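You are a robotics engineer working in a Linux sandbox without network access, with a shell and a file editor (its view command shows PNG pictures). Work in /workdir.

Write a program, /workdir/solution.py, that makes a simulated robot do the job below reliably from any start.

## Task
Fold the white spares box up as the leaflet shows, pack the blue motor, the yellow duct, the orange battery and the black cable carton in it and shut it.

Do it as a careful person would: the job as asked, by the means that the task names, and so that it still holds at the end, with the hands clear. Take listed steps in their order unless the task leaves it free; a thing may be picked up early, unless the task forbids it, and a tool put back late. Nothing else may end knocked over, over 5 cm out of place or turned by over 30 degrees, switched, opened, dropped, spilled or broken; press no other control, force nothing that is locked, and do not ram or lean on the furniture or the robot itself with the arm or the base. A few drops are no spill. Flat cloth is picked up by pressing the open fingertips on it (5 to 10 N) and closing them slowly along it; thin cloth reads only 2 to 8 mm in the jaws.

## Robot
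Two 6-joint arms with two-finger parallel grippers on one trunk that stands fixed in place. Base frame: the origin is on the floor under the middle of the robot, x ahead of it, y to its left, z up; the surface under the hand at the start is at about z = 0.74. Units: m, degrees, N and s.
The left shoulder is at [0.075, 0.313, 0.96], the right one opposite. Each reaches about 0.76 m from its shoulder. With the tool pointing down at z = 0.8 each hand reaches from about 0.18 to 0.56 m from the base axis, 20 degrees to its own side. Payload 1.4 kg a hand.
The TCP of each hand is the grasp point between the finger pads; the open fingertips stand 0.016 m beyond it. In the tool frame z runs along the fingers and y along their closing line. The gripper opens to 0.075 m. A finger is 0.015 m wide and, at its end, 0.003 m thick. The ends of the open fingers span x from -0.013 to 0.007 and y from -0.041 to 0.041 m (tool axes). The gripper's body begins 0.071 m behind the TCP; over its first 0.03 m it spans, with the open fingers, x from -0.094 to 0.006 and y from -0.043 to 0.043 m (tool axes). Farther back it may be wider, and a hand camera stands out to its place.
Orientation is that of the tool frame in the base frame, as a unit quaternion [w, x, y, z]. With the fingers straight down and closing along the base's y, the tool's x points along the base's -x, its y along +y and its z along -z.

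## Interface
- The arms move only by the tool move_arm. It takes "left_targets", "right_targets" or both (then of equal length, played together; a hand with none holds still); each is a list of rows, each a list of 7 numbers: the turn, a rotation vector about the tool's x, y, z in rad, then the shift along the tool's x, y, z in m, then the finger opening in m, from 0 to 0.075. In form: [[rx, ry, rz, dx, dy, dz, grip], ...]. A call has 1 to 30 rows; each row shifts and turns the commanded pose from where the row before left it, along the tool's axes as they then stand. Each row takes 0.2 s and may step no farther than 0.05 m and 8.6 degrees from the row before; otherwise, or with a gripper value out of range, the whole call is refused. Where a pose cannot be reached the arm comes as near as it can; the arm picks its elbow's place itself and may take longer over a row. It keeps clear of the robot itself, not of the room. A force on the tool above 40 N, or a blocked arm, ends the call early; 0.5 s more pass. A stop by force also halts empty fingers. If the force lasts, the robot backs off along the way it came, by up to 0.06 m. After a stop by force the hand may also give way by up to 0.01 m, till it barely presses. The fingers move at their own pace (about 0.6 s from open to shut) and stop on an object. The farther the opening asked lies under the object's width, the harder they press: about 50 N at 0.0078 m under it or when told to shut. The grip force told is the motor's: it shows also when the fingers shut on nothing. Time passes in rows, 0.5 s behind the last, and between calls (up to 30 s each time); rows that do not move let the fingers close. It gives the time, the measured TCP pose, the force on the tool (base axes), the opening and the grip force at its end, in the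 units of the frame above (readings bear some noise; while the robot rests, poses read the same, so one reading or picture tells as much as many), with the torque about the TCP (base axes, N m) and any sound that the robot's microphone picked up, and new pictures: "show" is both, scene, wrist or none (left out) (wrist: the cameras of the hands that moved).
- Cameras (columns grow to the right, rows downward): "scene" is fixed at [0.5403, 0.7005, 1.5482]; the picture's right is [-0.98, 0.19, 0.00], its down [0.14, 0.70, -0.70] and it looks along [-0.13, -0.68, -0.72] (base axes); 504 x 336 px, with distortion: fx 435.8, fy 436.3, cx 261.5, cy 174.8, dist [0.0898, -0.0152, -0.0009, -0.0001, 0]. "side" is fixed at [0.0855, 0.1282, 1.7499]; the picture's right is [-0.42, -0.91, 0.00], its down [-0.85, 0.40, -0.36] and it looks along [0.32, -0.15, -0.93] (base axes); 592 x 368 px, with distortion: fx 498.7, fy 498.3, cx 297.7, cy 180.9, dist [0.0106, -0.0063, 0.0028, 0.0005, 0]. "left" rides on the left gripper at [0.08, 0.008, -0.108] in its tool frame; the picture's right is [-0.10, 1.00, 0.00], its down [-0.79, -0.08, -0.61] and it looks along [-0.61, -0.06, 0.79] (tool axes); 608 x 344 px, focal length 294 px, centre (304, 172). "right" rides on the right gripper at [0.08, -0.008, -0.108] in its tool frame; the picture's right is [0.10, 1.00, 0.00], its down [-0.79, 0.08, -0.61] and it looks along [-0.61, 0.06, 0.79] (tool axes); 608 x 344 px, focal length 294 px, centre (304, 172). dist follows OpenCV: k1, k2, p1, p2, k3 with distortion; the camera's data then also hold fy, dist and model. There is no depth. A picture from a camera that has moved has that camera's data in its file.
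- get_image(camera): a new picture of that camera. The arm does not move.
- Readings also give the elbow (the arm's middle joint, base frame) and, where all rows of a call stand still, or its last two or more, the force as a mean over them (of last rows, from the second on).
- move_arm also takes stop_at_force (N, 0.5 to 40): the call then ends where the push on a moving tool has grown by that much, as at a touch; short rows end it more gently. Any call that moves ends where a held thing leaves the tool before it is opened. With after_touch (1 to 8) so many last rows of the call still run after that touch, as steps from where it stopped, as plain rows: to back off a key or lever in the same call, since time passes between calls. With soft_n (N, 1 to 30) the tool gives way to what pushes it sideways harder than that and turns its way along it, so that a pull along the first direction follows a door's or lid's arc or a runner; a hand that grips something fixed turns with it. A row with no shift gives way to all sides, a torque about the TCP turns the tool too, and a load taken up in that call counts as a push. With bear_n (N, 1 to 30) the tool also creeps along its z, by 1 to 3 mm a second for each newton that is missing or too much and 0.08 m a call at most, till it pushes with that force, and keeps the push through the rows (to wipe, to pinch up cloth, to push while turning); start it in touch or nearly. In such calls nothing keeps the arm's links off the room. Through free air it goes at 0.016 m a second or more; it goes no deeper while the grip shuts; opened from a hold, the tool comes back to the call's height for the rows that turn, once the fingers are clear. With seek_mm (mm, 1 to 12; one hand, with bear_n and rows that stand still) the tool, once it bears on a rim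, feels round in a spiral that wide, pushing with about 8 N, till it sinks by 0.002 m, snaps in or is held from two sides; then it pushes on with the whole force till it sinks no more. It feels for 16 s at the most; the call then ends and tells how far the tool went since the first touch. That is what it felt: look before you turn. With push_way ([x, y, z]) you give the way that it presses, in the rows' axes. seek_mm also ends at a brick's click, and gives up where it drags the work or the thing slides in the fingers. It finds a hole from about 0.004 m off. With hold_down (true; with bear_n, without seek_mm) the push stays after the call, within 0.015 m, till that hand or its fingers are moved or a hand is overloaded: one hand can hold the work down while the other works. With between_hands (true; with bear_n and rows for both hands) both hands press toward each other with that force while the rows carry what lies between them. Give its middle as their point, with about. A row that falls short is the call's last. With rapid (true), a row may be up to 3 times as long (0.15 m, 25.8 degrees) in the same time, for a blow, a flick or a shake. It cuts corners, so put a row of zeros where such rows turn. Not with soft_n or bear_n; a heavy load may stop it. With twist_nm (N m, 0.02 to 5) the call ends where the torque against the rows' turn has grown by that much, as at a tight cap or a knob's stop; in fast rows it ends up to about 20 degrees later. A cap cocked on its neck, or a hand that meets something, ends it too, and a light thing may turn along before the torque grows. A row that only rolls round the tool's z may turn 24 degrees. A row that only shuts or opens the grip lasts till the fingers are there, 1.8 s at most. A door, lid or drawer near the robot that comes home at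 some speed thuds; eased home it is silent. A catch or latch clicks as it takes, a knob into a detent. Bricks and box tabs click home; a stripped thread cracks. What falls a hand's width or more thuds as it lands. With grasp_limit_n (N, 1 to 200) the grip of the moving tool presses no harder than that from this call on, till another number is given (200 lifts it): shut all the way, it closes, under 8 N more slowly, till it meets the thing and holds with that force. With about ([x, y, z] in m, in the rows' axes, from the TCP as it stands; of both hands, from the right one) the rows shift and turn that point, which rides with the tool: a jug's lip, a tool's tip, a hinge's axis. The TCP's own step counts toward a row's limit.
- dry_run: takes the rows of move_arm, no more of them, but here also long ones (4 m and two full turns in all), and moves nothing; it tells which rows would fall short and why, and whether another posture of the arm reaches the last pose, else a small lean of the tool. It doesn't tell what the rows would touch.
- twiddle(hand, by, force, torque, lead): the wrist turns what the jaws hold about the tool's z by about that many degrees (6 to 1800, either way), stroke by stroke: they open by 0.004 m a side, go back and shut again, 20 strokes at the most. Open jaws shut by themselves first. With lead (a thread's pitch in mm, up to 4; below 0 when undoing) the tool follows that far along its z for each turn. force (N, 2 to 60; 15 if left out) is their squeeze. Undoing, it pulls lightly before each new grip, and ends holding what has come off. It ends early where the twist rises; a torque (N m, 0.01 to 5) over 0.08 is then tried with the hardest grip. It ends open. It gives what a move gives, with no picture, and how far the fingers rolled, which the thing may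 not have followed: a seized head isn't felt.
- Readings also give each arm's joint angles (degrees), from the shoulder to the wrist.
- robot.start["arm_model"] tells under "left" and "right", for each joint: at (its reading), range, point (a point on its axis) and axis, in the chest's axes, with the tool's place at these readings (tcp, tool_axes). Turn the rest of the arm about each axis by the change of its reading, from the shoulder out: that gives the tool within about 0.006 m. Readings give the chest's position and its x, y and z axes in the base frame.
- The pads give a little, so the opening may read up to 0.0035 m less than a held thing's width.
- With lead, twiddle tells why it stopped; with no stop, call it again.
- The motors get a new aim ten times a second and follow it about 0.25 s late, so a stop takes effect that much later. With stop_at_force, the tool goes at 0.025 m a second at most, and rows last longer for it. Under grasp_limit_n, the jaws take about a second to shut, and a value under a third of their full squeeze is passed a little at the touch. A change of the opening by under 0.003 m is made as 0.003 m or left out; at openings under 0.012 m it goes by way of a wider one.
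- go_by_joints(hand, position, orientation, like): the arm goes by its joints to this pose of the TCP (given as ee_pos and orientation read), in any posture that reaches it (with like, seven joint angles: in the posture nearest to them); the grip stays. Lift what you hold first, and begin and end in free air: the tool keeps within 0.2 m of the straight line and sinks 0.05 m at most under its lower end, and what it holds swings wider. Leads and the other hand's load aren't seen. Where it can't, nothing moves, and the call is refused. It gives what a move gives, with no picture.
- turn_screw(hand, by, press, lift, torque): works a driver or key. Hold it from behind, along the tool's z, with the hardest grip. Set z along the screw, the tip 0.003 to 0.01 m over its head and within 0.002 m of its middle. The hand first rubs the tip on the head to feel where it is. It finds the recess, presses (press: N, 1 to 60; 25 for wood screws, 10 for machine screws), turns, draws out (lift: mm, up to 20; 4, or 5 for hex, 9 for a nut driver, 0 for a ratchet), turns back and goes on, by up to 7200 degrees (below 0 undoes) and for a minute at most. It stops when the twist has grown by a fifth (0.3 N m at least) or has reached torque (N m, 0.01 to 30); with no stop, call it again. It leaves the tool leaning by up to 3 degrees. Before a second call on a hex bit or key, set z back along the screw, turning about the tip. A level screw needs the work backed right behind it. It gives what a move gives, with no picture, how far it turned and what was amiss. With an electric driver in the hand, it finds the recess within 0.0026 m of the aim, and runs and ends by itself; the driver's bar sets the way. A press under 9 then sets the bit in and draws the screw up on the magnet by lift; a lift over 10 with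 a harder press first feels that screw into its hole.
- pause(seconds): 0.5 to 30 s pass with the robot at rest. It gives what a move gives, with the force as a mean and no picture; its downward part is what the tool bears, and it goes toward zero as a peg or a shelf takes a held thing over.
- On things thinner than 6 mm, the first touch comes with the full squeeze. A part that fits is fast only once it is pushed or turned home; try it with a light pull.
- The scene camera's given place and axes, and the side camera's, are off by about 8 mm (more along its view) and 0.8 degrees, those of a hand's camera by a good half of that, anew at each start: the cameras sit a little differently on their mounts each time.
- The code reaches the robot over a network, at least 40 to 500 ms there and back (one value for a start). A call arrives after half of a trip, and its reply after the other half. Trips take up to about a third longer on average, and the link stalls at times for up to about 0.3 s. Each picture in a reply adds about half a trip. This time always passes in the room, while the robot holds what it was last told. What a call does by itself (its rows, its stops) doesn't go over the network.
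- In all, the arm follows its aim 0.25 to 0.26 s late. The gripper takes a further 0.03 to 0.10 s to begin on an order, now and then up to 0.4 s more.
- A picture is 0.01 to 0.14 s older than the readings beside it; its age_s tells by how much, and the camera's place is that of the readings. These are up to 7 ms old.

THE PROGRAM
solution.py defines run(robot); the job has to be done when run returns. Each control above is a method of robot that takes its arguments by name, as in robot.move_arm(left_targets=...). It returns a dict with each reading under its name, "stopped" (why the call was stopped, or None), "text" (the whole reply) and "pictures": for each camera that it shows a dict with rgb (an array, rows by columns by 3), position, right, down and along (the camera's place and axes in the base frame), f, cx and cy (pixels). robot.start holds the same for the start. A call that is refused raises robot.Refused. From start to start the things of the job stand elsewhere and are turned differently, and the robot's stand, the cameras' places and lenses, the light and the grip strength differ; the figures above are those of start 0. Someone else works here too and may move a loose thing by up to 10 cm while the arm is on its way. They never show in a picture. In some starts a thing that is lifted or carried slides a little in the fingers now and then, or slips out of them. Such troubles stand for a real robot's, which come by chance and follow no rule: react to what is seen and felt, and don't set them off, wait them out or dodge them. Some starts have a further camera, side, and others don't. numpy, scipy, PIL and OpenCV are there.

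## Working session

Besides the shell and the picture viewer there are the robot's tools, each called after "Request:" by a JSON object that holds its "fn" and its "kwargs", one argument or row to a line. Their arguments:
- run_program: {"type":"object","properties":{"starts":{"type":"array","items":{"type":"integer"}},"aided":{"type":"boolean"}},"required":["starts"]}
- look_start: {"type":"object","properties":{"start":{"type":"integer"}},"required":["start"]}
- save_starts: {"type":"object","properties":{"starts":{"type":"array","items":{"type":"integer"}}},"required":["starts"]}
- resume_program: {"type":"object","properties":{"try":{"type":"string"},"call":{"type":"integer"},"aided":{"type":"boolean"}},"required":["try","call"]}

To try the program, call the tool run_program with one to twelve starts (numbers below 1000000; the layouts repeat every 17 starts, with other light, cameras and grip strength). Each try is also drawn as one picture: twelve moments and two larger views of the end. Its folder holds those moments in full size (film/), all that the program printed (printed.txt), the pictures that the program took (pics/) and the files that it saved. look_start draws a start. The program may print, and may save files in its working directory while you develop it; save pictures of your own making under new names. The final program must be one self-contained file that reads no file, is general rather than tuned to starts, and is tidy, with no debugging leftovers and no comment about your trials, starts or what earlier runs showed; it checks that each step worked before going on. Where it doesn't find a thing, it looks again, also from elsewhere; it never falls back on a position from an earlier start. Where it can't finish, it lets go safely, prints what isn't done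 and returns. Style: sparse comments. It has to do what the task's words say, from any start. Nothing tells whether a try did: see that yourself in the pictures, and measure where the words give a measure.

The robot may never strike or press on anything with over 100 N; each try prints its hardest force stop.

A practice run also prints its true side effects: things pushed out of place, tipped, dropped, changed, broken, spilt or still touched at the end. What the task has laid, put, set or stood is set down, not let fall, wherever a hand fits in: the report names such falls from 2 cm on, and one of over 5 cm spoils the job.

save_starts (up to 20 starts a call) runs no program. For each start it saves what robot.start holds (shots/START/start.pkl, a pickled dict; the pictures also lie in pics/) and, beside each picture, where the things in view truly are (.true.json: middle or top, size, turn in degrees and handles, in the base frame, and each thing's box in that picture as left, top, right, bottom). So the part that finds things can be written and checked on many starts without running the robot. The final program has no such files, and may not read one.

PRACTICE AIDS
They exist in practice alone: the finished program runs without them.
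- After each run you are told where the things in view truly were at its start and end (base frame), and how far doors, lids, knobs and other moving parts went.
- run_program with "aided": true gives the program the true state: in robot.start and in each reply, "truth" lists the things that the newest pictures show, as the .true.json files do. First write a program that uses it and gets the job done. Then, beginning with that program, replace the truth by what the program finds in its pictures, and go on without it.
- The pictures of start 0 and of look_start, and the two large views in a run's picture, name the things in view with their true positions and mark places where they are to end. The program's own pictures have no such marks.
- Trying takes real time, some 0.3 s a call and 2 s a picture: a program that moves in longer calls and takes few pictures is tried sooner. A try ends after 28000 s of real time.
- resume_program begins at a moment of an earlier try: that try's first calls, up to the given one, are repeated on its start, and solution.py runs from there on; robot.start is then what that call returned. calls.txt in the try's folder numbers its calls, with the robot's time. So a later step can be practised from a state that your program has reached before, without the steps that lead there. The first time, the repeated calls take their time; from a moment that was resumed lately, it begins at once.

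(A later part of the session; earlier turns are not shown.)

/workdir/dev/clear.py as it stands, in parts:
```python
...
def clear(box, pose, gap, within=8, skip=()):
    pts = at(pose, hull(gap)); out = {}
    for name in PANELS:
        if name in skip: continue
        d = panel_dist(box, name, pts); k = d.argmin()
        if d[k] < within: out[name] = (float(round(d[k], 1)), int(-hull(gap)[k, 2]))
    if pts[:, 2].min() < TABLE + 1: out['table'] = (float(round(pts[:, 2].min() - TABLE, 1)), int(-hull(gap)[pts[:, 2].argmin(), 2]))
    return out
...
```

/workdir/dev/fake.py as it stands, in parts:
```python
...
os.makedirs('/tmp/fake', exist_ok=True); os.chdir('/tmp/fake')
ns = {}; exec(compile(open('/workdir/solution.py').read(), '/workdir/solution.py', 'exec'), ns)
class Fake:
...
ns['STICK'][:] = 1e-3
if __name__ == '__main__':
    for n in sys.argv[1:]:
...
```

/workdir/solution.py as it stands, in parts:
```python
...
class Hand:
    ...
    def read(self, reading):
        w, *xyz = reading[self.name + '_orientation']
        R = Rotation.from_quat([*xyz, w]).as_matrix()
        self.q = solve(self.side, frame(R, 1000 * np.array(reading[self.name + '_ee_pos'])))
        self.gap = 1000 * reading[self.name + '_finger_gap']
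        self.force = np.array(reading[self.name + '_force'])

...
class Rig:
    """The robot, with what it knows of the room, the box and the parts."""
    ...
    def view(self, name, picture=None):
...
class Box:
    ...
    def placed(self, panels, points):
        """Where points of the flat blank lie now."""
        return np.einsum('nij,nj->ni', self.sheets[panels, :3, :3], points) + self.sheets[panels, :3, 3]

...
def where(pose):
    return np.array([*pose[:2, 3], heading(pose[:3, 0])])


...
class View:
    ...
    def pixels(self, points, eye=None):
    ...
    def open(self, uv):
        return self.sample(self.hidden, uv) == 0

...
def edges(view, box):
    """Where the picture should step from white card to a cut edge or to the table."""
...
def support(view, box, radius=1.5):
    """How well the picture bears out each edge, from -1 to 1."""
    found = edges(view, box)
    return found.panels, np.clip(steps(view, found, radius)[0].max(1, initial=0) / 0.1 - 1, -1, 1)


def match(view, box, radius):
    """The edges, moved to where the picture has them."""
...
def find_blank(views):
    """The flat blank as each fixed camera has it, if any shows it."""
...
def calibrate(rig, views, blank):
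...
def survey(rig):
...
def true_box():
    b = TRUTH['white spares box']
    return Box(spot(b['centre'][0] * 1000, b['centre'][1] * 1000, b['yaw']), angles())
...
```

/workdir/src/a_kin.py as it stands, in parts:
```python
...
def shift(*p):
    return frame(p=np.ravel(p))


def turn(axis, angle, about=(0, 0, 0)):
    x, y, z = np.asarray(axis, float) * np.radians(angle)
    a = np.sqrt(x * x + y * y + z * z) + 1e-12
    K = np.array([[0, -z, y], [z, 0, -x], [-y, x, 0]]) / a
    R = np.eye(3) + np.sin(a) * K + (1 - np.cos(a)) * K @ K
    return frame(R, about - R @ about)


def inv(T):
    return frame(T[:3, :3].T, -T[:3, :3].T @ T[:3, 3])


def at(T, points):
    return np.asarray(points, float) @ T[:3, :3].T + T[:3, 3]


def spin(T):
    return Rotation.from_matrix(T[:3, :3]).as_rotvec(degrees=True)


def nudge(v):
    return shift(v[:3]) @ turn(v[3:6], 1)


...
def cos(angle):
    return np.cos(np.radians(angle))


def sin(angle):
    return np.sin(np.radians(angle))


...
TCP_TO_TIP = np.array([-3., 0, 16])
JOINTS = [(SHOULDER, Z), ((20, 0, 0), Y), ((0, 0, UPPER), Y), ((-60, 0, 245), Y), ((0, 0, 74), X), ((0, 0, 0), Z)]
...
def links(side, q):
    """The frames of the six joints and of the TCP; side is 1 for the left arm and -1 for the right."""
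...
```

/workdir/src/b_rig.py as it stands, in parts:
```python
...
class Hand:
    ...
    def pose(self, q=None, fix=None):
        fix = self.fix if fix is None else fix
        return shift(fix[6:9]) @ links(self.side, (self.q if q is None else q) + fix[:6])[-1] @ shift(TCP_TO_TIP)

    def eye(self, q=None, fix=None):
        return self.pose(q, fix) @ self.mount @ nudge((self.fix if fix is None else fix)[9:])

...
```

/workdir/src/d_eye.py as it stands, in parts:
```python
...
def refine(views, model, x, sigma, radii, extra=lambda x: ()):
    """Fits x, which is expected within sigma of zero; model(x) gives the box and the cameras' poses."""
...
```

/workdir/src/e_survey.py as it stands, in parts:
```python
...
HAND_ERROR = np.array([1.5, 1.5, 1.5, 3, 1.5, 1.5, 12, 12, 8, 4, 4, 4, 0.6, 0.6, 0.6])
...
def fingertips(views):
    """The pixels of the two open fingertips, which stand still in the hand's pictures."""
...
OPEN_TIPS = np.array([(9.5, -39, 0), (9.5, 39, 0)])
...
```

Request:
{"fn": "run_program", "kwargs": {
  "starts": [0,2,5,7,11,14],
  "aided": true
}}

```text
start 0: the program ran to its end; ended at 85 s after 55 calls; force stops 0; side effects: none; picture: runs/048_start0/film.png
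truly, at the start (base frame, m): white spares box middle [0.442, 0.069, 0.741], turned 101.0 degrees; blue motor middle [0.34, 0.307, 0.754], turned -18.0 degrees; white spares box inside top [0.44, 0.069, 0.743], turned 101.0 degrees; yellow duct middle [0.546, 0.265, 0.753], turned 122.0 degrees; orange battery middle [0.26, -0.199, 0.75], turned -120.0 degrees; black cable carton middle [0.348, -0.211, 0.749], turned -78.0 degrees; white spares box left lid wing middle [0.309, -0.071, 0.741], turned to 0.0 degrees (shut 90.0, open 0.0); white spares box left back ear middle [0.387, -0.066, 0.741], turned to 0.0 degrees (shut 90.0, open 0.0); spinner nut middle [0.315, 0.505, 0.749], turned -90.0 degrees; white spares box left side middle [0.465, -0.051, 0.741], turned to 0.0 degrees (shut 90.0, open 0.0); white spares box lid middle [0.29, 0.04, 0.741], turned to -0.0 degrees (shut 90.0, open 0.0); white spares box lid flap middle [0.221, 0.026, 0.741], turned to 0.0 degrees (shut 90.0, open 0.0); guard ring nut middle [0.31, 0.585, 0.746], turned -90.0 degrees; white spares box back wall middle [0.363, 0.054, 0.741], turned to -0.0 degrees (shut 90.0, open 0.0); desk fan motor middle [0.31, 0.67, 0.778], turned -90.0 degrees; white spares box left front ear middle [0.545, -0.035, 0.741], turned to -0.0 degrees (shut 90.0, open 0.0)
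truly, at the end (base frame, m): white spares box middle [0.442, 0.069, 0.741], turned 101.0 degrees; blue motor middle [0.34, 0.307, 0.754], turned -18.0 degrees; white spares box inside top [0.44, 0.069, 0.743], turned 101.0 degrees; yellow duct middle [0.546, 0.265, 0.753], turned 122.0 degrees; orange battery middle [0.26, -0.199, 0.75], turned -120.0 degrees; black cable carton middle [0.348, -0.211, 0.749], turned -78.0 degrees; white spares box left side middle [0.465, -0.051, 0.741], turned to 0.0 degrees (shut 90.0, open 0.0); white spares box left back ear middle [0.387, -0.066, 0.741], turned to 0.0 degrees (shut 90.0, open 0.0); white spares box left front ear middle [0.545, -0.035, 0.741], turned to -0.0 degrees (shut 90.0, open 0.0); white spares box back wall middle [0.363, 0.054, 0.741], turned to -0.0 degrees (shut 90.0, open 0.0); white spares box front wall middle [0.52, 0.084, 0.741], turned to -0.0 degrees (shut 90.0, open 0.0); white spares box left lid wing middle [0.309, -0.071, 0.741], turned to 0.0 degrees (shut 90.0, open 0.0); white spares box wall top middle [0.543, 0.089, 0.741], turned to -0.0 degrees (shut 90.0, open 0.0); spinner nut middle [0.315, 0.505, 0.749], turned -90.0 degrees; white spares box lid middle [0.29, 0.04, 0.741], turned to -0.0 degrees (shut 90.0, open 0.0); white spares box inner wall middle [0.566, 0.093, 0.741], turned to 0.0 degrees (shut 90.0, open 0.0)
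truly, parts that move: white spares box left lid wing turns from 90 (shut) to 0 (open) degrees: 0 at the start, 0 to 0 on the way, 0 at the end; white spares box left back ear turns from 90 (shut) to 0 (open) degrees: 0 at the start, 0 to 0 on the way, 0 at the end; white spares box left side turns from 90 (shut) to 0 (open) degrees: 0 at the start, 0 to 0 on the way, 0 at the end; white spares box lid turns from 90 (shut) to 0 (open) degrees: -0 at the start, -0 to -0 on the way, -0 at the end; white spares box lid flap turns from 90 (shut) to 0 (open) degrees: 0 at the start, 0 to 0 on the way, 0 at the end; white spares box back wall turns from 90 (shut) to 0 (open) degrees: -0 at the start, -0 to -0 on the way, -0 at the end; white spares box left front ear turns from 90 (shut) to 0 (open) degrees: -0 at the start, -0 to -0 on the way, -0 at the end; white spares box right back ear turns from 90 (shut) to 0 (open) degrees: 0 at the start, 0 to 0 on the way, 0 at the end
blank [447.8  61.4 100.6] [442.  69. 101.] 84.3

start 2: the program ran to its end; ended at 94 s after 55 calls; force stops 0; side effects: none; picture: runs/048_start2/film.png
truly, at the start (base frame, m): white spares box middle [0.521, 0.013, 0.741], turned 91.0 degrees; blue motor middle [0.681, 0.214, 0.754], turned 172.0 degrees; white spares box inside top [0.519, 0.013, 0.743], turned 91.0 degrees; yellow duct middle [0.485, 0.271, 0.753], turned 12.0 degrees; orange battery middle [0.494, -0.32, 0.75], turned -27.0 degrees; black cable carton middle [0.416, -0.216, 0.749], turned 39.0 degrees; white spares box left lid wing middle [0.366, -0.101, 0.741], turned to 0.0 degrees (shut 90.0, open 0.0); white spares box lid flap middle [0.296, 0.009, 0.741], turned to -0.0 degrees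 (shut 90.0, open 0.0); white spares box left back ear middle [0.444, -0.11, 0.741], turned to 0.0 degrees (shut 90.0, open 0.0); white spares box lid middle [0.366, 0.01, 0.741], turned to -0.0 degrees (shut 90.0, open 0.0); desk fan motor middle [0.46, 0.52, 0.778], turned -90.0 degrees; guard ring nut middle [0.46, 0.435, 0.746], turned -90.0 degrees; white spares box back wall middle [0.441, 0.012, 0.741], turned to -0.0 degrees (shut 90.0, open 0.0); spinner nut middle [0.465, 0.355, 0.749], turned -90.0 degrees; white spares box left side middle [0.523, -0.109, 0.741], turned to 0.0 degrees (shut 90.0, open 0.0); white spares box right lid wing middle [0.362, 0.122, 0.741], turned to 0.0 degrees (shut 90.0, open 0.0)
truly, at the end (base frame, m): white spares box middle [0.521, 0.013, 0.741], turned 91.0 degrees; blue motor middle [0.681, 0.214, 0.754], turned 172.0 degrees; white spares box inside top [0.519, 0.013, 0.743], turned 91.0 degrees; yellow duct middle [0.485, 0.271, 0.753], turned 12.0 degrees; orange battery middle [0.494, -0.32, 0.75], turned -27.0 degrees; black cable carton middle [0.416, -0.216, 0.749], turned 39.0 degrees; white spares box left back ear middle [0.444, -0.11, 0.741], turned to 0.0 degrees (shut 90.0, open 0.0); white spares box back wall middle [0.441, 0.012, 0.741], turned to -0.0 degrees (shut 90.0, open 0.0); white spares box left side middle [0.523, -0.109, 0.741], turned to 0.0 degrees (shut 90.0, open 0.0); white spares box left lid wing middle [0.366, -0.101, 0.741], turned to 0.0 degrees (shut 90.0, open 0.0); white spares box lid middle [0.366, 0.01, 0.741], turned to -0.0 degrees (shut 90.0, open 0.0); white spares box lid flap middle [0.296, 0.009, 0.741], turned to -0.0 degrees (shut 90.0, open 0.0); white spares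 box front wall middle [0.6, 0.014, 0.741], turned to -0.0 degrees (shut 90.0, open 0.0); white spares box left front ear middle [0.604, -0.107, 0.741], turned to -0.0 degrees (shut 90.0, open 0.0); white spares box right back ear middle [0.439, 0.134, 0.741], turned to 0.0 degrees (shut 90.0, open 0.0); white spares box wall top middle [0.624, 0.015, 0.741], turned to -0.0 degrees (shut 90.0, open 0.0)
truly, parts that move: white spares box left lid wing turns from 90 (shut) to 0 (open) degrees: 0 at the start, 0 to 0 on the way, 0 at the end; white spares box lid flap turns from 90 (shut) to 0 (open) degrees: -0 at the start, -0 to -0 on the way, -0 at the end; white spares box left back ear turns from 90 (shut) to 0 (open) degrees: 0 at the start, 0 to 0 on the way, 0 at the end; white spares box lid turns from 90 (shut) to 0 (open) degrees: -0 at the start, -0 to -0 on the way, -0 at the end; white spares box back wall turns from 90 (shut) to 0 (open) degrees: -0 at the start, -0 to -0 on the way, -0 at the end; white spares box left side turns from 90 (shut) to 0 (open) degrees: 0 at the start, 0 to 0 on the way, 0 at the end; white spares box right lid wing turns from 90 (shut) to 0 (open) degrees: 0 at the start, 0 to 0 on the way, 0 at the end; white spares box right back ear turns from 90 (shut) to 0 (open) degrees: 0 at the start, 0 to 0 on the way, 0 at the end
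blank [507.6   8.2  91. ] [521.  13.  91.] 92.2

start 5: the program ran to its end; ended at 81 s after 55 calls; force stops 0; side effects: none; picture: runs/048_start5/film.png
truly, at the start (base frame, m): white spares box middle [0.265, 0.056, 0.741], turned -72.0 degrees; blue motor middle [0.48, 0.324, 0.754], turned 113.0 degrees; white spares box inside top [0.267, 0.057, 0.743], turned -72.0 degrees; yellow duct middle [0.368, 0.293, 0.753], turned 35.0 degrees; orange battery middle [0.21, -0.169, 0.75], turned -56.0 degrees; black cable carton middle [0.458, -0.162, 0.749], turned 160.0 degrees; white spares box left back ear middle [0.303, 0.197, 0.741], turned to 0.0 degrees (shut 90.0, open 0.0); white spares box left side middle [0.227, 0.173, 0.741], turned to 0.0 degrees (shut 90.0, open 0.0); white spares box right side middle [0.303, -0.06, 0.741], turned to 0.0 degrees (shut 90.0, open 0.0); white spares box right front ear middle [0.225, -0.085, 0.741], turned to -0.0 degrees (shut 90.0, open 0.0); white spares box left lid wing middle [0.38, 0.211, 0.741], turned to 0.0 degrees (shut 90.0, open 0.0); white spares box back wall middle [0.341, 0.081, 0.741], turned to -0.0 degrees (shut 90.0, open 0.0); white spares box lid middle [0.412, 0.104, 0.741], turned to -0.0 degrees (shut 90.0, open 0.0); white spares box right back ear middle [0.378, -0.035, 0.741], turned to 0.0 degrees (shut 90.0, open 0.0); white spares box left front ear middle [0.15, 0.147, 0.741], turned to -0.0 degrees (shut 90.0, open 0.0); white spares box front wall middle [0.189, 0.032, 0.741], turned to -0.0 degrees (shut 90.0, open 0.0)
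truly, at the end (base frame, m): white spares box middle [0.265, 0.056, 0.741], turned -72.0 degrees; blue motor middle [0.48, 0.324, 0.754], turned 113.0 degrees; white spares box inside top [0.267, 0.057, 0.743], turned -72.0 degrees; yellow duct middle [0.368, 0.293, 0.753], turned 35.0 degrees; orange battery middle [0.21, -0.169, 0.75], turned -56.0 degrees; black cable carton middle [0.458, -0.162, 0.749], turned 160.0 degrees; white spares box right back ear middle [0.378, -0.035, 0.741], turned to 0.0 degrees (shut 90.0, open 0.0); white spares box right side middle [0.303, -0.06, 0.741], turned to 0.0 degrees (shut 90.0, open 0.0); white spares box right lid wing middle [0.449, -0.002, 0.741], turned to 0.0 degrees (shut 90.0, open 0.0); white spares box back wall middle [0.341, 0.081, 0.741], turned to -0.0 degrees (shut 90.0, open 0.0); white spares box lid middle [0.412, 0.104, 0.741], turned to -0.0 degrees (shut 90.0, open 0.0); spinner nut middle [0.265, 0.455, 0.749], turned -90.0 degrees; guard ring nut middle [0.26, 0.535, 0.746], turned -90.0 degrees; white spares box right front ear middle [0.225, -0.085, 0.741], turned to -0.0 degrees (shut 90.0, open 0.0); white spares box lid flap middle [0.478, 0.126, 0.741], turned to 0.0 degrees (shut 90.0, open 0.0); desk fan motor middle [0.26, 0.62, 0.778], turned -90.0 degrees
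truly, parts that move: white spares box left back ear turns from 90 (shut) to 0 (open) degrees: 0 at the start, 0 to 0 on the way, 0 at the end; white spares box left side turns from 90 (shut) to 0 (open) degrees: 0 at the start, 0 to 0 on the way, 0 at the end; white spares box right side turns from 90 (shut) to 0 (open) degrees: 0 at the start, 0 to 0 on the way, 0 at the end; white spares box right front ear turns from 90 (shut) to 0 (open) degrees: -0 at the start, -0 to -0 on the way, -0 at the end; white spares box left lid wing turns from 90 (shut) to 0 (open) degrees: 0 at the start, 0 to 0 on the way, 0 at the end; white spares box back wall turns from 90 (shut) to 0 (open) degrees: -0 at the start, -0 to -0 on the way, -0 at the end; white spares box lid turns from 90 (shut) to 0 (open) degrees: -0 at the start, -0 to -0 on the way, -0 at the end; white spares box right back ear turns from 90 (shut) to 0 (open) degrees: 0 at the start, 0 to 0 on the way, 0 at the end
blank [257.8  46.5 -73.1] [265.  56. -72.] 80.5

start 7: the program ran to its end; ended at 94 s after 55 calls; force stops 0; side effects: none; picture: runs/048_start7/film.png
truly, at the start (base frame, m): white spares box middle [0.41, 0.022, 0.741], turned 159.0 degrees; blue motor middle [0.324, 0.259, 0.754], turned -72.0 degrees; white spares box inside top [0.41, 0.021, 0.743], turned 159.0 degrees; yellow duct middle [0.596, 0.156, 0.753], turned -93.0 degrees; orange battery middle [0.651, -0.354, 0.75], turned 143.0 degrees; black cable carton middle [0.437, -0.332, 0.749], turned -13.0 degrees; white spares box right front ear middle [0.326, 0.142, 0.741], turned to -0.0 degrees (shut 90.0, open 0.0); white spares box right side middle [0.296, 0.066, 0.741], turned to 0.0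 degrees (shut 90.0, open 0.0); white spares box front wall middle [0.439, 0.097, 0.741], turned to -0.0 degrees (shut 90.0, open 0.0); white spares box wall top middle [0.447, 0.119, 0.741], turned to -0.0 degrees (shut 90.0, open 0.0); white spares box right back ear middle [0.268, -0.008, 0.741], turned to 0.0 degrees (shut 90.0, open 0.0); white spares box inner wall middle [0.456, 0.141, 0.741], turned to 0.0 degrees (shut 90.0, open 0.0); white spares box back wall middle [0.382, -0.052, 0.741], turned to -0.0 degrees (shut 90.0, open 0.0); white spares box right lid wing middle [0.25, -0.084, 0.741], turned to 0.0 degrees (shut 90.0, open 0.0); white spares box lid middle [0.355, -0.122, 0.741], turned to -0.0 degrees (shut 90.0, open 0.0); white spares box left front ear middle [0.553, 0.055, 0.741], turned to -0.0 degrees (shut 90.0, open 0.0)
truly, at the end (base frame, m): white spares box middle [0.41, 0.022, 0.741], turned 159.0 degrees; blue motor middle [0.324, 0.259, 0.754], turned -72.0 degrees; white spares box inside top [0.41, 0.021, 0.743], turned 159.0 degrees; yellow duct middle [0.596, 0.156, 0.753], turned -93.0 degrees; orange battery middle [0.651, -0.354, 0.75], turned 143.0 degrees; black cable carton middle [0.437, -0.332, 0.749], turned -13.0 degrees; white spares box back wall middle [0.382, -0.052, 0.741], turned to -0.0 degrees (shut 90.0, open 0.0); white spares box left back ear middle [0.496, -0.095, 0.741], turned to 0.0 degrees (shut 90.0, open 0.0); white spares box lid middle [0.355, -0.122, 0.741], turned to -0.0 degrees (shut 90.0, open 0.0); white spares box left lid wing middle [0.459, -0.164, 0.741], turned to 0.0 degrees (shut 90.0, open 0.0); white spares box left side middle [0.524, -0.021, 0.741], turned to 0.0 degrees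 (shut 90.0, open 0.0); white spares box lid flap middle [0.33, -0.187, 0.741], turned to 0.0 degrees (shut 90.0, open 0.0); desk fan motor middle [0.36, 0.52, 0.778], turned -90.0 degrees; guard ring nut middle [0.36, 0.435, 0.746], turned -90.0 degrees; white spares box front wall middle [0.439, 0.097, 0.741], turned to -0.0 degrees (shut 90.0, open 0.0); white spares box right back ear middle [0.268, -0.008, 0.741], turned to 0.0 degrees (shut 90.0, open 0.0)
truly, parts that move: white spares box right front ear turns from 90 (shut) to 0 (open) degrees: -0 at the start, -0 to -0 on the way, -0 at the end; white spares box right side turns from 90 (shut) to 0 (open) degrees: 0 at the start, 0 to 0 on the way, 0 at the end; white spares box front wall turns from 90 (shut) to 0 (open) degrees: -0 at the start, -0 to -0 on the way, -0 at the end; white spares box wall top turns from 90 (shut) to 0 (open) degrees: -0 at the start, -0 to -0 on the way, -0 at the end; white spares box right back ear turns from 90 (shut) to 0 (open) degrees: 0 at the start, 0 to 0 on the way, 0 at the end; white spares box inner wall turns from 90 (shut) to 0 (open) degrees: 0 at the start, 0 to 0 on the way, 0 at the end; white spares box back wall turns from 90 (shut) to 0 (open) degrees: -0 at the start, -0 to -0 on the way, -0 at the end; white spares box right lid wing turns from 90 (shut) to 0 (open) degrees: 0 at the start, 0 to 0 on the way, 0 at the end
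blank [412.7  25.7 159. ] [410.  22. 159.] 93.0

start 11: the program ran to its end; ended at 86 s after 55 calls; force stops 0; side effects: none; picture: runs/048_start11/film.png
truly, at the start (base frame, m): white spares box middle [0.32, -0.127, 0.741], turned -119.0 degrees; blue motor middle [0.306, 0.129, 0.754], turned -38.0 degrees; white spares box inside top [0.321, -0.128, 0.743], turned -119.0 degrees; yellow duct middle [0.416, 0.148, 0.753], turned -115.0 degrees; orange battery middle [0.329, -0.433, 0.75], turned -28.0 degrees; black cable carton middle [0.28, -0.331, 0.749], turned 15.0 degrees; white spares box left front ear middle [0.308, 0.019, 0.741], turned to -0.0 degrees (shut 90.0, open 0.0); white spares box right back ear middle [0.33, -0.272, 0.741], turned to 0.0 degrees (shut 90.0, open 0.0); white spares box right lid wing middle [0.403, -0.3, 0.741], turned to 0.0 degrees (shut 90.0, open 0.0); white spares box left side middle [0.379, -0.02, 0.741], turned to 0.0 degrees (shut 90.0, open 0.0); white spares box wall top middle [0.229, -0.077, 0.741], turned to -0.0 degrees (shut 90.0, open 0.0); white spares box front wall middle [0.25, -0.088, 0.741], turned to -0.0 degrees (shut 90.0, open 0.0); white spares box inner wall middle [0.209, -0.066, 0.741], turned to -0.0 degrees (shut 90.0, open 0.0); white spares box right side middle [0.261, -0.234, 0.741], turned to 0.0 degrees (shut 90.0, open 0.0); white spares box back wall middle [0.39, -0.165, 0.741], turned to -0.0 degrees (shut 90.0, open 0.0); white spares box lid middle [0.455, -0.201, 0.741], turned to -0.0 degrees (shut 90.0, open 0.0)
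truly, at the end (base frame, m): white spares box middle [0.32, -0.127, 0.741], turned -119.0 degrees; blue motor middle [0.306, 0.129, 0.754], turned -38.0 degrees; white spares box inside top [0.321, -0.128, 0.743], turned -119.0 degrees; yellow duct middle [0.416, 0.148, 0.753], turned -115.0 degrees; orange battery middle [0.329, -0.433, 0.75], turned -28.0 degrees; black cable carton middle [0.28, -0.331, 0.749], turned 15.0 degrees; white spares box back wall middle [0.39, -0.165, 0.741], turned to -0.0 degrees (shut 90.0, open 0.0); white spares box left back ear middle [0.448, -0.058, 0.741], turned to 0.0 degrees (shut 90.0, open 0.0); white spares box lid middle [0.455, -0.201, 0.741], turned to -0.0 degrees (shut 90.0, open 0.0); white spares box left side middle [0.379, -0.02, 0.741], turned to 0.0 degrees (shut 90.0, open 0.0); white spares box left lid wing middle [0.511, -0.104, 0.741], turned to 0.0 degrees (shut 90.0, open 0.0); desk fan motor middle [0.31, 0.47, 0.778], turned -90.0 degrees; white spares box front wall middle [0.25, -0.088, 0.741], turned to -0.0 degrees (shut 90.0, open 0.0); white spares box lid flap middle [0.517, -0.235, 0.741], turned to 0.0 degrees (shut 90.0, open 0.0); white spares box right back ear middle [0.33, -0.272, 0.741], turned to 0.0 degrees (shut 90.0, open 0.0); guard ring nut middle [0.31, 0.385, 0.746], turned -90.0 degrees
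truly, parts that move: white spares box left front ear turns from 90 (shut) to 0 (open) degrees: -0 at the start, -0 to -0 on the way, -0 at the end; white spares box right back ear turns from 90 (shut) to 0 (open) degrees: 0 at the start, 0 to 0 on the way, 0 at the end; white spares box right lid wing turns from 90 (shut) to 0 (open) degrees: 0 at the start, 0 to 0 on the way, 0 at the end; white spares box left side turns from 90 (shut) to 0 (open) degrees: 0 at the start, 0 to 0 on the way, 0 at the end; white spares box wall top turns from 90 (shut) to 0 (open) degrees: -0 at the start, -0 to -0 on the way, -0 at the end; white spares box front wall turns from 90 (shut) to 0 (open) degrees: -0 at the start, -0 to -0 on the way, -0 at the end; white spares box inner wall turns from 90 (shut) to 0 (open) degrees: -0 at the start, -0 to -0 on the way, -0 at the end; white spares box right side turns from 90 (shut) to 0 (open) degrees: 0 at the start, 0 to 0 on the way, 0 at the end
blank [ 321.2 -124.1 -118.7] [ 320. -127. -119.] 85.2

start 14: the program ran to its end; ended at 82 s after 55 calls; force stops 0; side effects: none; picture: runs/048_start14/film.png
truly, at the start (base frame, m): white spares box middle [0.359, -0.051, 0.741], turned -95.0 degrees; blue motor middle [0.519, 0.168, 0.754], turned 50.0 degrees; white spares box inside top [0.361, -0.051, 0.743], turned -95.0 degrees; yellow duct middle [0.458, 0.278, 0.753], turned -168.0 degrees; orange battery middle [0.441, -0.258, 0.75], turned 21.0 degrees; black cable carton middle [0.346, -0.259, 0.749], turned -139.0 degrees; white spares box right side middle [0.348, -0.173, 0.741], turned to 0.0 degrees (shut 90.0, open 0.0); white spares box right front ear middle [0.267, -0.165, 0.741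], turned to -0.0 degrees (shut 90.0, open 0.0); white spares box right back ear middle [0.426, -0.18, 0.741], turned to 0.0 degrees (shut 90.0, open 0.0); spinner nut middle [0.315, 0.405, 0.749], turned -90.0 degrees; guard ring nut middle [0.31, 0.485, 0.746], turned -90.0 degrees; desk fan motor middle [0.31, 0.57, 0.778], turned -90.0 degrees; white spares box right lid wing middle [0.505, -0.177, 0.741], turned to 0.0 degrees (shut 90.0, open 0.0); white spares box front wall middle [0.28, -0.044, 0.741], turned to -0.0 degrees (shut 90.0, open 0.0); white spares box back wall middle [0.439, -0.059, 0.741], turned to -0.0 degrees (shut 90.0, open 0.0); white spares box wall top middle [0.256, -0.041, 0.741], turned to -0.0 degrees (shut 90.0, open 0.0)
truly, at the end (base frame, m): white spares box middle [0.359, -0.051, 0.741], turned -95.0 degrees; blue motor middle [0.519, 0.168, 0.754], turned 50.0 degrees; white spares box inside top [0.361, -0.051, 0.743], turned -95.0 degrees; yellow duct middle [0.458, 0.278, 0.753], turned -168.0 degrees; orange battery middle [0.441, -0.258, 0.75], turned 21.0 degrees; black cable carton middle [0.346, -0.259, 0.749], turned -139.0 degrees; white spares box back wall middle [0.439, -0.059, 0.741], turned to -0.0 degrees (shut 90.0, open 0.0); white spares box right back ear middle [0.426, -0.18, 0.741], turned to 0.0 degrees (shut 90.0, open 0.0); white spares box lid middle [0.513, -0.066, 0.741], turned to -0.0 degrees (shut 90.0, open 0.0); white spares box right lid wing middle [0.505, -0.177, 0.741], turned to 0.0 degrees (shut 90.0, open 0.0); white spares box right side middle [0.348, -0.173, 0.741], turned to 0.0 degrees (shut 90.0, open 0.0); guard ring nut middle [0.31, 0.485, 0.746], turned -90.0 degrees;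 white spares box lid flap middle [0.583, -0.072, 0.741], turned to 0.0 degrees (shut 90.0, open 0.0); spinner nut middle [0.315, 0.405, 0.749], turned -90.0 degrees; desk fan motor middle [0.31, 0.57, 0.778], turned -90.0 degrees; white spares box front wall middle [0.28, -0.044, 0.741], turned to -0.0 degrees (shut 90.0, open 0.0)
truly, parts that move: white spares box right side turns from 90 (shut) to 0 (open) degrees: 0 at the start, 0 to 0 on the way, 0 at the end; white spares box right front ear turns from 90 (shut) to 0 (open) degrees: -0 at the start, -0 to -0 on the way, -0 at the end; white spares box right back ear turns from 90 (shut) to 0 (open) degrees: 0 at the start, 0 to 0 on the way, 0 at the end; white spares box right lid wing turns from 90 (shut) to 0 (open) degrees: 0 at the start, 0 to 0 on the way, 0 at the end; white spares box front wall turns from 90 (shut) to 0 (open) degrees: -0 at the start, -0 to -0 on the way, -0 at the end; white spares box back wall turns from 90 (shut) to 0 (open) degrees: -0 at the start, -0 to -0 on the way, -0 at the end; white spares box wall top turns from 90 (shut) to 0 (open) degrees: -0 at the start, -0 to -0 on the way, -0 at the end; white spares box left side turns from 90 (shut) to 0 (open) degrees: 0 at the start, 0 to 0 on the way, 0 at the end
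blank [352.4 -41.5 -96.4] [359. -51. -95.] 81.1
```

```bash
cd /workdir; ls runs | tail -7
```

```text
047_start13
048_start0
048_start11
048_start14
048_start2
048_start5
048_start7
```

```bash
cd /workdir
cat > dev/v2.py <<'E'
import pickle,json,glob,time,sys,types
exec(compile(open('/workdir/solution.py').read(),'/workdir/solution.py','exec'))
def draw(view,box,zoom=2):
    I=view.rgb[...,::-1]*(1-0.3*view.hidden[...,None]*[0,1,1]); I=cv2.resize(np.uint8(I),None,fx=zoom,fy=zoom,interpolation=cv2.INTER_CUBIC)
    e=edges(view,box); s=support(view,box)[1]
    for u,k in zip(e.uv,s): cv2.circle(I,tuple(np.int32((u+.5)*zoom)),1,(0,255,0) if k>0 else (0,0,255),-1)
    return I
def tile(ims,n):
    H=max(i.shape[0] for i in ims);W=max(i.shape[1] for i in ims)
    ims=[np.pad(i,((0,H-i.shape[0]),(0,W-i.shape[1]),(0,0))) for i in ims]; ims+=[ims[0]*0]*(-len(ims)%n)
    return np.vstack([np.hstack(ims[i:i+n]) for i in range(0,len(ims),n)])
def unpack_views(rig,packed):
    out=[]
    for name,pic,arms in packed:
        for h,(q,g) in zip(rig.hands,arms): h.q,h.gap=q,g
        out.append(rig.view(name,pic))
    return out
def load_survey(path):
    D=pickle.load(open(path,'rb')); rig=Rig(types.SimpleNamespace(start=D['start'])); TRUTH.clear(); TRUTH.update(D['truth'])
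    return rig,unpack_views(rig,D['views'])
if __name__=='__main__':
  for s in sys.argv[1:]:
    rig,views=load_survey(f'runs/048_start{s}/survey.pkl'); t0=time.time()
    blank=find_blank([v for v in views if not v.hand][:4]); x=calibrate(rig,views,blank)
    print(s,where(rig.box.pose)-where(true_box().pose),round(time.time()-t0,1))
    for h in rig.hands: print('  ',h.fix)
    r=[]
    for v in views:
        e=match(v,rig.box,2); d=((v.pixels(rig.box.placed(e.panels,e.points))-e.uv)*e.normals).sum(1); sp=support(v,rig.box)[1]
        r.append(f'{len(sp)}/{sp.mean():.1f}/{np.sqrt((d**2).mean()):.1f}')
    print('  ',*r)
  cv2.imwrite('v/a.png',tile([draw(v,rig.box,1) for v in views if v.hand][:9],3))
E
python dev/v2.py 0 2 5 7 11 14
```

```text
0 [-8.1 -6.7 -0.7] 7.4
   [ 1.2 -0.5  1.   2.7  0.2  1.4 14.8  0.3 -0.5 -4.7 -6.1 -5.1 -0.2 -0.1  0.2]
   [-0.5 -0.1  1.6  4.5  0.4  2.9 16.4 -5.5  1.6 -4.2  5.2 -3.8  0.3  0.1 -0.4]
   264/1.0/0.2 266/1.0/0.2 264/1.0/0.2 266/1.0/0.2 179/1.0/0.7 136/1.0/0.6 172/1.0/0.9 150/1.0/0.6 121/1.0/1.0 188/0.9/1.0 78/1.0/1.6 129/0.9/1.3 200/1.0/0.2 178/1.0/0.2 143/1.0/0.8 115/1.0/1.1 133/1.0/1.2 69/1.0/1.4 56/1.0/0.8 151/1.0/0.6 58/-0.5/0.7 55/0.7/2.0 264/1.0/0.2 230/1.0/0.2
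2 [-6.6 -2.3 -0.4] 7.5
   [ 1.4 -0.1  1.9 -0.7  1.   0.6  9.   4.5  8.2 -2.9  3.3 -1.4 -0.2  0.2 -0.1]
   [ 0.5 -0.4  1.5 -3.3  0.3 -3.  -7.1 -3.3  7.1  1.1  3.6 -4.5  0.5  0.3  0.3]
   174/1.0/0.3 226/1.0/0.2 265/1.0/0.3 266/1.0/0.2 103/1.0/0.7 93/0.9/1.1 83/1.0/0.9 87/1.0/0.5 93/1.0/0.9 102/1.0/1.0 132/1.0/1.5 70/0.9/1.0 193/1.0/0.3 207/1.0/0.2 123/1.0/1.2 103/1.0/1.0 79/0.9/1.1 101/1.0/0.5 89/1.0/1.1 107/1.0/0.9 138/0.8/1.8 78/0.9/1.2 265/1.0/0.3 220/1.0/0.2
5 [-9.3 -2.1 -0. ] 6.9
   [ 0.9 -0.9  2.  -0.3  1.  -1.4  2.3 -2.   3.6 -0.5 -1.9  3.4  0.1  0.1  0.3]
   [-1.4  0.8  0.6  3.2 -0.5 -0.5  3.8  1.4  5.   0.8  1.4  5.5  0.1  0.2 -0.1]
   240/1.0/0.4 80/1.0/0.4 0/nan/nan 187/1.0/0.2 184/1.0/0.5 140/1.0/0.7 147/0.8/0.9 156/1.0/0.6 133/1.0/0.5 223/1.0/0.8 150/1.0/0.7 119/0.8/1.6 0/nan/nan 106/1.0/0.2 190/1.0/0.6 152/1.0/0.7 177/0.6/1.3 154/0.7/1.7 124/1.0/0.8 260/0.9/0.7 150/0.5/2.1 113/-0.1/1.8 221/1.0/0.4 120/1.0/0.2
7 [-6.5  4.5  0.1] 8.7
   [-0.3  0.1  1.2  4.1  0.9 -3.4 17.5 -2.2  1.8 -2.5  1.5 -3.3  0.   0.3  0.5]
   [ 0.5 -0.4  1.5 -1.7  1.8  0.7 -4.1  5.4  4.4 -0.1 -1.5  8.8 -0.1  0.1 -0. ]
   225/1.0/0.2 232/1.0/0.2 261/1.0/0.2 264/1.0/0.2 136/1.0/0.6 111/1.0/0.9 139/1.0/0.7 126/1.0/0.7 62/1.0/0.6 103/0.8/0.8 137/0.6/1.8 116/0.8/1.5 223/1.0/0.2 229/1.0/0.2 191/1.0/0.7 162/1.0/0.6 161/1.0/0.5 135/1.0/1.2 154/1.0/0.6 190/1.0/0.9 160/0.8/1.6 100/0.5/2.1 253/1.0/0.2 125/1.0/0.2
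11 [-3.   4.2  0.2] 9.8
   [-1.   1.7  0.9  3.   0.5  0.8 13.9 -0.1  8.9 -2.2  0.8  0.1 -0.3  0.1 -0.3]
   [ 0.5 -0.4  1.4  1.2 -0.2  1.9 11.  -0.   1.2 -0.9  3.3  4.9 -0.3  0.  -0.1]
   207/1.0/0.3 133/1.0/0.2 122/1.0/0.3 224/1.0/0.2 194/1.0/0.7 141/1.0/0.6 163/0.9/0.8 148/0.9/1.3 95/1.0/1.1 180/1.0/1.0 153/0.9/1.6 114/0.0/1.7 162/1.0/0.3 219/1.0/0.2 176/1.0/0.6 149/1.0/0.7 136/1.0/0.7 139/1.0/0.7 134/0.9/0.9 149/1.0/0.9 82/0.9/1.0 95/0.9/1.4 109/1.0/0.2 104/1.0/0.2
14 [-10.6   1.3  -0.8] 7.5
   [ 0.9 -0.1  1.7  1.8 -0.6  1.4 12.7  9.7  3.6  0.4  2.1  5.5  0.9 -0.  -0.2]
   [ 0.5 -1.   2.2  0.8  0.1  0.8  5.4 -3.9  1.2  4.2 -1.2  4.8  0.6  0.1 -0. ]
   199/1.0/0.3 89/1.0/0.2 263/1.0/0.3 51/1.0/0.2 198/1.0/1.1 158/1.0/1.1 173/0.9/1.0 175/0.8/1.5 118/1.0/0.8 263/0.8/1.3 173/0.4/2.3 141/0.8/1.6 237/1.0/0.2 52/1.0/0.2 216/1.0/0.7 160/1.0/0.9 162/1.0/0.8 173/1.0/0.7 132/1.0/0.8 216/0.9/0.8 185/0.9/1.5 135/0.8/1.5 263/1.0/0.3 112/1.0/0.2/workdir/dev/v2.py:30: RuntimeWarning: Mean of empty slice.
  r.append(f'{len(sp)}/{sp.mean():.1f}/{np.sqrt((d**2).mean()):.1f}')
numpy/_core/_methods.py:144: RuntimeWarning: invalid value encountered in scalar divide
  ret = ret.dtype.type(ret / rcount)
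```

```bash
cd /workdir && cat > dev/v3.py <<'E'
exec(open('dev/v2.py').read().split("if __name__")[0])
out=[]
for s in (0,2,5,7,11,14):
    rig,views=load_survey(f'runs/048_start{s}/survey.pkl')
    blank=find_blank([v for v in views if not v.hand][:4]); x=calibrate(rig,views,blank); box=rig.box
    for h in rig.hands:
        rows=[]; prev=None
        for v in views:
            if v.hand is not h: continue
            st=v.eye; e,sd=refine([v],lambda e:(box,[st@nudge(e)]),np.zeros(6),np.array([10.,10,10,3,3,3]),(10,6,3,2,2))
            m=match(v,box,2); d=((v.pixels(box.placed(m.panels,m.points))-m.uv)*m.normals).sum(1)
            rows.append(dict(q=v.q,prev=prev,eye=v.eye,sd=sd,n=len(d),rms=np.sqrt((d**2).mean()),pts=box.placed(m.panels,m.points),uv=m.uv,nrm=m.normals,f=v.focal[0])); prev=v.q
            if s in (0,14): print(s,h.name,v.q,len(d),round(rows[-1]['rms'],2),(v.eye@inv(h.eye(v.q))@h.pose(v.q)-h.pose(v.q))[:3,3],spin(inv(h.pose(v.q))@v.eye@inv(h.eye(v.q))@h.pose(v.q)),round(v.picture['age_s'],2))
        out.append(dict(s=s,side=h.side,mount=h.mount,rows=rows,fix=h.fix,tips=fingertips([v for v in views if v.hand is h])))
pickle.dump(out,open('v/cal2.pkl','wb'))
E
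python dev/v3.py
```

```text
0 left [ 27.4   5.7 106.6  48.2  89.2  -2.2] 177 0.34 [-0.5  0.8  0.4] [ 0.1 -0.3  0.1] 0.02
0 left [  0.4  20.8 109.8  38.   60.8   6. ] 135 0.32 [-1.2  0.3 -0.2] [-0.1 -0.5  0.3] 0.04
0 left [ 27.   31.6  84.9  57.7  82.  -52.6] 171 0.46 [-3.1 -0.1 -0.3] [-0.4 -0.2 -0.4] 0.03
0 left [ 40.7   6.8 119.9  20.   92.4 -24.1] 150 0.32 [ 0.1 -0.7 -0.3] [-0.1  0.2  0.2] 0.01
0 left [ 18.9  20.  106.1  44.7  86.5  69.5] 121 0.6 [-0.4 -0.4  0.7] [ 0.  -0.1  0.1] 0.04
0 left [  9.2  30.2  93.5  56.9  60.4 -90.7] 184 0.47 [-2.1 -1.4 -0.2] [-0.6  0.2  0.2] 0.04
0 left [34.2 35.8 79.2 57.2 82.4 20.2] 80 0.51 [ 1.4 -1.1 -0.9] [-0.7  0.2 -0.4] 0.04
0 left [25.9 17.5 99.7 33.4 92.8  5.1] 131 0.26 [-2.6 -2.6 -0.2] [-0.3  0.1  0. ] 0.02
0 right [42.2 18.3 91.2 51.2 94.2 11.5] 142 0.36 [-3.3 -0.   0.3] [ 0.3 -0.7 -0.1] 0.03
0 right [ 17.3  22.2 108.9  29.1  65.4  24.6] 115 0.51 [-0.9  0.7  2.2] [ 0.7 -0.7 -0.2] 0.04
0 right [ 38.7  45.   62.6  64.8  83.3 -40.8] 132 0.53 [-2.2 -1.3  0.8] [ 0.6 -0.1  0.2] 0.02
0 right [ 52.5  22.9  99.2  26.   99.2 -14. ] 67 0.24 [-3.4  1.1 -1.1] [ 0.6  0.3 -0.1] 0.04
0 right [33.3 29.9 91.8 48.8 89.  83.7] 56 0.64 [-0.8  0.7  2.3] [-0.3 -0.4  0.4] 0.05
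0 right [ 23.5  34.4  87.1  51.   60.8 -74.4] 149 0.38 [-0.7  0.5  0.1] [ 0.2  0.1 -0. ] 0.02
0 right [44.6 54.4 46.6 69.7 84.1 30.5] 58 0.22 [-2.2 -2.5 -1.4] [ 1.  -0.8  0.4] 0.04
0 right [38.7 29.9 82.3 39.4 99.3 16.3] 55 0.28 [-7.2  1.5  0.7] [ 0.4 -0.5 -0.6] 0.03
14 left [41.9 16.6 93.4 50.5 93.9 11. ] 198 0.4 [-3.6 -0.4 -0. ] [-0.3 -0.7  0.1] 0.04
14 left [ 16.7  20.5 110.9  29.1  65.4  23.6] 159 0.5 [-2.9 -0.8  0.3] [-0.4 -1.1  0.4] 0.04
14 left [ 38.6  42.   67.7  62.5  83.7 -41. ] 171 0.48 [-3.3  0.3  0.2] [-0.7 -0.1 -0.4] 0.01
14 left [ 52.5  21.  101.4  25.9  98.9 -14.2] 173 0.39 [-1.7  0.1 -1.1] [-0.3 -0.1  0.4] 0.04
14 left [33.4 27.4 95.5 47.1 89.  83.4] 122 0.43 [-3.6 -1.9  0.4] [ 0.2 -1.3  0. ] 0.03
14 left [ 23.4  32.3  90.1  50.2  61.  -74.7] 259 0.45 [-3.9 -0.9  0.6] [-0.7  0.3  0.2] 0.03
14 left [44.5 50.3 53.9 66.2 84.  30.2] 167 0.55 [-1.8  0.9 -0.7] [-0.7 -0.9 -0.4] 0.03
14 left [38.6 27.6 85.6 38.2 99.3 16.3] 142 0.35 [-6.8 -3.6  0.6] [-0.8 -0.4  0.2] 0.05
14 right [ 28.7   5.3 107.1  47.9  89.6  -1.1] 217 0.37 [-2.4  1.   1.7] [ 0.4 -0.2  0.1] 0.03
14 right [  1.8  19.5 112.2  36.7  61.1   7.6] 160 0.52 [-2.5 -0.1  1.3] [ 0.3 -0.6 -0.4] 0.03
14 right [ 28.2  31.2  85.6  57.4  82.3 -51.3] 165 0.33 [-2.   1.7  0.2] [0.4 0.3 0.3] 0.03
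14 right [ 42.4   6.7 119.7  20.6  93.5 -22.6] 173 0.41 [0.1 1.7 0.5] [ 0.2  0.4 -0.4] 0.05
14 right [ 20.3  19.3 107.1  44.7  86.6  70.8] 132 0.32 [-2.2  2.3  1.6] [ 0.1 -0.7 -0.1] 0.04
14 right [ 10.6  28.7  96.   55.   60.  -89. ] 211 0.42 [-2.2  1.1  0.7] [ 0.4  0.3 -0.2] 0.03
14 right [35.5 35.3 80.3 56.8 82.1 21.4] 186 0.51 [-0.5  0.4 -0.2] [ 0.6 -0.3  0.1] 0.02
14 right [ 27.6  16.7 100.3  33.5  93.9   6.7] 136 0.32 [-3.6  4.2  0.9] [ 0.7  0.2 -0.2] 0.03
```

```bash
cd /workdir && cat > dev/v4.py <<'E'
exec(open('dev/v2.py').read().split("if __name__")[0])
D=pickle.load(open('v/cal2.pkl','rb'))
def grav(side,q):
    F=links(-1,q); ms=[(1,(F[1][:3,3]+F[2][:3,3])/2,1.0),(2,(F[2][:3,3]+F[3][:3,3])/2,0.9),(3,F[4][:3,3],0.45),(4,at(F[5],(0,0,20)),0.4),(5,at(F[5],(5,0,80)),0.7)]
    return np.array([sum(np.cross(p-F[j][:3,3],-9.8*m*Z)@(F[j][:3,:3]@JOINTS[j][1]) for k,p,m in ms if k>=j) for j in range(6)])/1000
for d in D:
    for r in d['rows']:
        r['g']=grav(d['side'],r['q']); r['dir']=np.zeros(6) if r['prev'] is None else np.tanh(r['q']-r['prev'])
print(np.array([r['g'] for r in D[0]['rows']]).round(2))
G={'sag':(6,1),'gsign':(6,.5),'dir':(6,.3),'f':(1,.02),'c':(2,3),'k1':(1,.05),'bias':(1,1),'gain':(6,.02),'tilt':(3,1),'sin':(12,1)}
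def fit(d,use):
    sig=np.r_[HAND_ERROR,np.concatenate([[G[k][1]]*G[k][0] for k in use] or [[]])]
    def res(x,tipw=2):
        p={k:np.zeros(G[k][0]) for k in G}; i=15
        for k in use: p[k]=x[i:i+G[k][0]]; i+=G[k][0]
        def px(eye,pts,f):
            c=at(inv(eye),pts); u=c[:,:2]/c[:,2:]; u=u*(1+p['k1']*(u**2).sum(1)[:,None])
            return u*f*(1+p['f'])+[303.5,171.5]+p['c']
        out=[]
        for r in d['rows']:
            q=r['q']+x[:6]+p['sag']*r['g']/[1,5,3,1,1,1]+p['gsign']*np.tanh(r['g']/0.1)+p['dir']*r['dir']+p['gain']*(r['q']-[30,25,95,45,90,0])+p['sin'][:6]*np.sin(np.radians(2*r['q']))+p['sin'][6:]*np.cos(np.radians(2*r['q']))
            eye=shift(x[6:9])@turn(p['tilt'],1,(60,300*d['side'],900))@links(d['side'],q)[-1]@shift(TCP_TO_TIP)@d['mount']@nudge(x[9:15])
            out.append((((px(eye,r['pts'],r['f'])-r['uv'])*r['nrm']).sum(1)+p['bias'])[::3])
        return np.r_[np.concatenate(out),tipw*(px(d['mount']@nudge(x[9:15]),OPEN_TIPS,293.7)-d['tips']).ravel(),x/sig]
    x0=np.zeros(len(sig)); x0[:15]=d['fix']
    r=least_squares(res,x0,x_scale=sig,loss='soft_l1'); e=res(r.x)[:-len(sig)-4]
    return np.sqrt((e**2).mean()),r.x
np.set_printoptions(precision=2)
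for use in eval(sys.argv[1]):
    R=[fit(d,use) for d in D]; Xs=np.array([r[1] for r in R])
    print(use,np.array([r[0] for r in R]),'\n    mean',Xs.mean(0)[15:],'\n    sd',Xs.std(0)[15:])
E
python dev/v4.py "[[],['sag'],['gsign'],['dir'],['f','c','k1','bias'],['gain'],['tilt']]"
```

```text
[[ 0.   6.2  5.4  0.6  0.  -0. ]
 [ 0.   7.4  4.7  0.3  0.3 -0. ]
 [ 0.   9.   5.   0.1  0.1 -0. ]
 [ 0.   6.4  5.5  0.9 -0.   0. ]
 [ 0.   7.5  4.8  0.3  0.1 -0. ]
 [ 0.   8.5  4.6 -0.   0.3 -0. ]
 [ 0.   9.5  5.   0.2  0.1 -0. ]
 [ 0.   7.9  5.6  0.8 -0.  -0. ]]
[] [0.93 1.29 0.93 1.12 0.84 1.5  1.03 1.06 1.3  0.79 1.55 0.99] 
    mean [] 
    sd []
['sag'] [0.66 1.   0.68 0.83 0.69 0.89 0.63 0.68 0.83 0.62 0.96 0.71] 
    mean [-0.    1.03  0.76  0.02  2.21 -0.18] 
    sd [0.   0.44 0.39 0.22 0.7  0.19]
['gsign'] [0.89 1.11 0.85 1.07 0.79 1.27 0.96 1.   1.05 0.71 1.37 0.94] 
    mean [-0.   -0.03  0.12 -0.09  0.27 -1.28] 
    sd [0.   0.05 0.02 0.2  0.07 1.49]
['dir'] [0.68 0.73 0.68 0.81 0.63 0.93 0.67 0.7  0.64 0.61 0.78 0.71] 
    mean [-0.22 -0.18 -0.05 -0.08 -0.02 -0.12] 
    sd [0.05 0.07 0.09 0.17 0.06 0.08]
['f', 'c', 'k1', 'bias'] [0.85 1.05 0.78 0.9  0.79 1.34 1.02 0.98 1.18 0.74 1.4  0.92] 
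    mean [-0.01 -0.5   0.38 -0.01  0.42] 
    sd [0.   2.6  3.6  0.01 0.19]
['gain'] [0.66 0.82 0.67 0.8  0.73 0.88 0.68 0.7  0.85 0.64 0.91 0.73] 
    mean [-0.01 -0.   -0.02 -0.02 -0.02 -0.  ] 
    sd [0.01 0.01 0.01 0.   0.01 0.  ]
['tilt'] [0.85 1.07 0.84 0.85 0.76 1.03 0.86 0.77 0.9  0.75 1.08 0.79] 
    mean [-0.01 -0.82 -0.03] 
    sd [0.61 0.44 0.22]
```

```bash
cd /workdir && python dev/v4.py "[['sag','dir'],['sag','dir','bias'],['sag','dir','bias','gsign'],['sag','dir','bias','gain'],['sag','dir','bias','f','c','k1'],['sag','dir','bias','tilt']]" | tail -18
```

```text
['sag', 'dir'] [0.55 0.62 0.53 0.65 0.55 0.69 0.54 0.57 0.53 0.53 0.6  0.6 ] 
    mean [ 0.    0.47  0.54  0.7   1.29 -0.26 -0.18 -0.02  0.03  0.15  0.01 -0.11] 
    sd [0.   0.16 0.52 0.38 0.5  0.18 0.03 0.09 0.1  0.19 0.06 0.08]
['sag', 'dir', 'bias'] [0.53 0.61 0.51 0.64 0.53 0.67 0.54 0.57 0.52 0.52 0.57 0.6 ] 
    mean [ 0.    0.45  0.51  0.7   1.18 -0.27 -0.18 -0.02  0.02  0.13  0.01 -0.11  0.2 ] 
    sd [0.   0.15 0.53 0.39 0.46 0.19 0.02 0.09 0.1  0.18 0.06 0.09 0.09]
['sag', 'dir', 'bias', 'gsign'] [0.45 0.6  0.5  0.62 0.48 0.63 0.52 0.56 0.49 0.5  0.52 0.59] 
    mean [ 0.    0.34  0.37  0.56  0.48 -0.14 -0.18 -0.08 -0.01  0.1   0.01 -0.14  0.19  0.   -0.08  0.05  0.34  0.1  -0.77] 
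    sd [0.   0.18 0.51 0.47 0.65 0.05 0.03 0.09 0.11 0.2  0.05 0.09 0.08 0.   0.05 0.04 0.26 0.15 0.61]
['sag', 'dir', 'bias', 'gain'] [0.5  0.56 0.51 0.62 0.51 0.63 0.52 0.55 0.49 0.51 0.55 0.57] 
    mean [ 0.   -0.07  0.61  0.53  0.86 -0.1  -0.19 -0.02 -0.01  0.07 -0.   -0.19  0.18  0.    0.01 -0.01 -0.01 -0.    0.  ] 
    sd [0.   0.2  0.45 0.36 0.48 0.07 0.03 0.09 0.07 0.12 0.07 0.09 0.08 0.   0.01 0.01 0.01 0.01 0.  ]
['sag', 'dir', 'bias', 'f', 'c', 'k1'] [0.51 0.57 0.51 0.59 0.51 0.64 0.53 0.54 0.52 0.5  0.57 0.6 ] 
    mean [-0.    0.45  0.48  0.72  0.97 -0.27 -0.19 -0.01  0.01  0.1  -0.01 -0.12  0.19  0.   -0.11  0.69 -0.  ] 
    sd [0.   0.16 0.54 0.36 0.46 0.16 0.03 0.1  0.09 0.15 0.06 0.09 0.09 0.   1.36 1.44 0.  ]
['sag', 'dir', 'bias', 'tilt'] [0.45 0.45 0.5  0.5  0.45 0.56 0.49 0.46 0.42 0.49 0.44 0.49] 
    mean [-0.    0.29  0.13  0.33  1.54  0.04 -0.17 -0.04  0.01  0.   -0.06 -0.04  0.2   0.01 -1.12 -0.04] 
    sd [0.   0.09 0.34 0.23 0.43 0.07 0.03 0.06 0.07 0.1  0.06 0.03 0.08 0.27 0.29 0.12]
```

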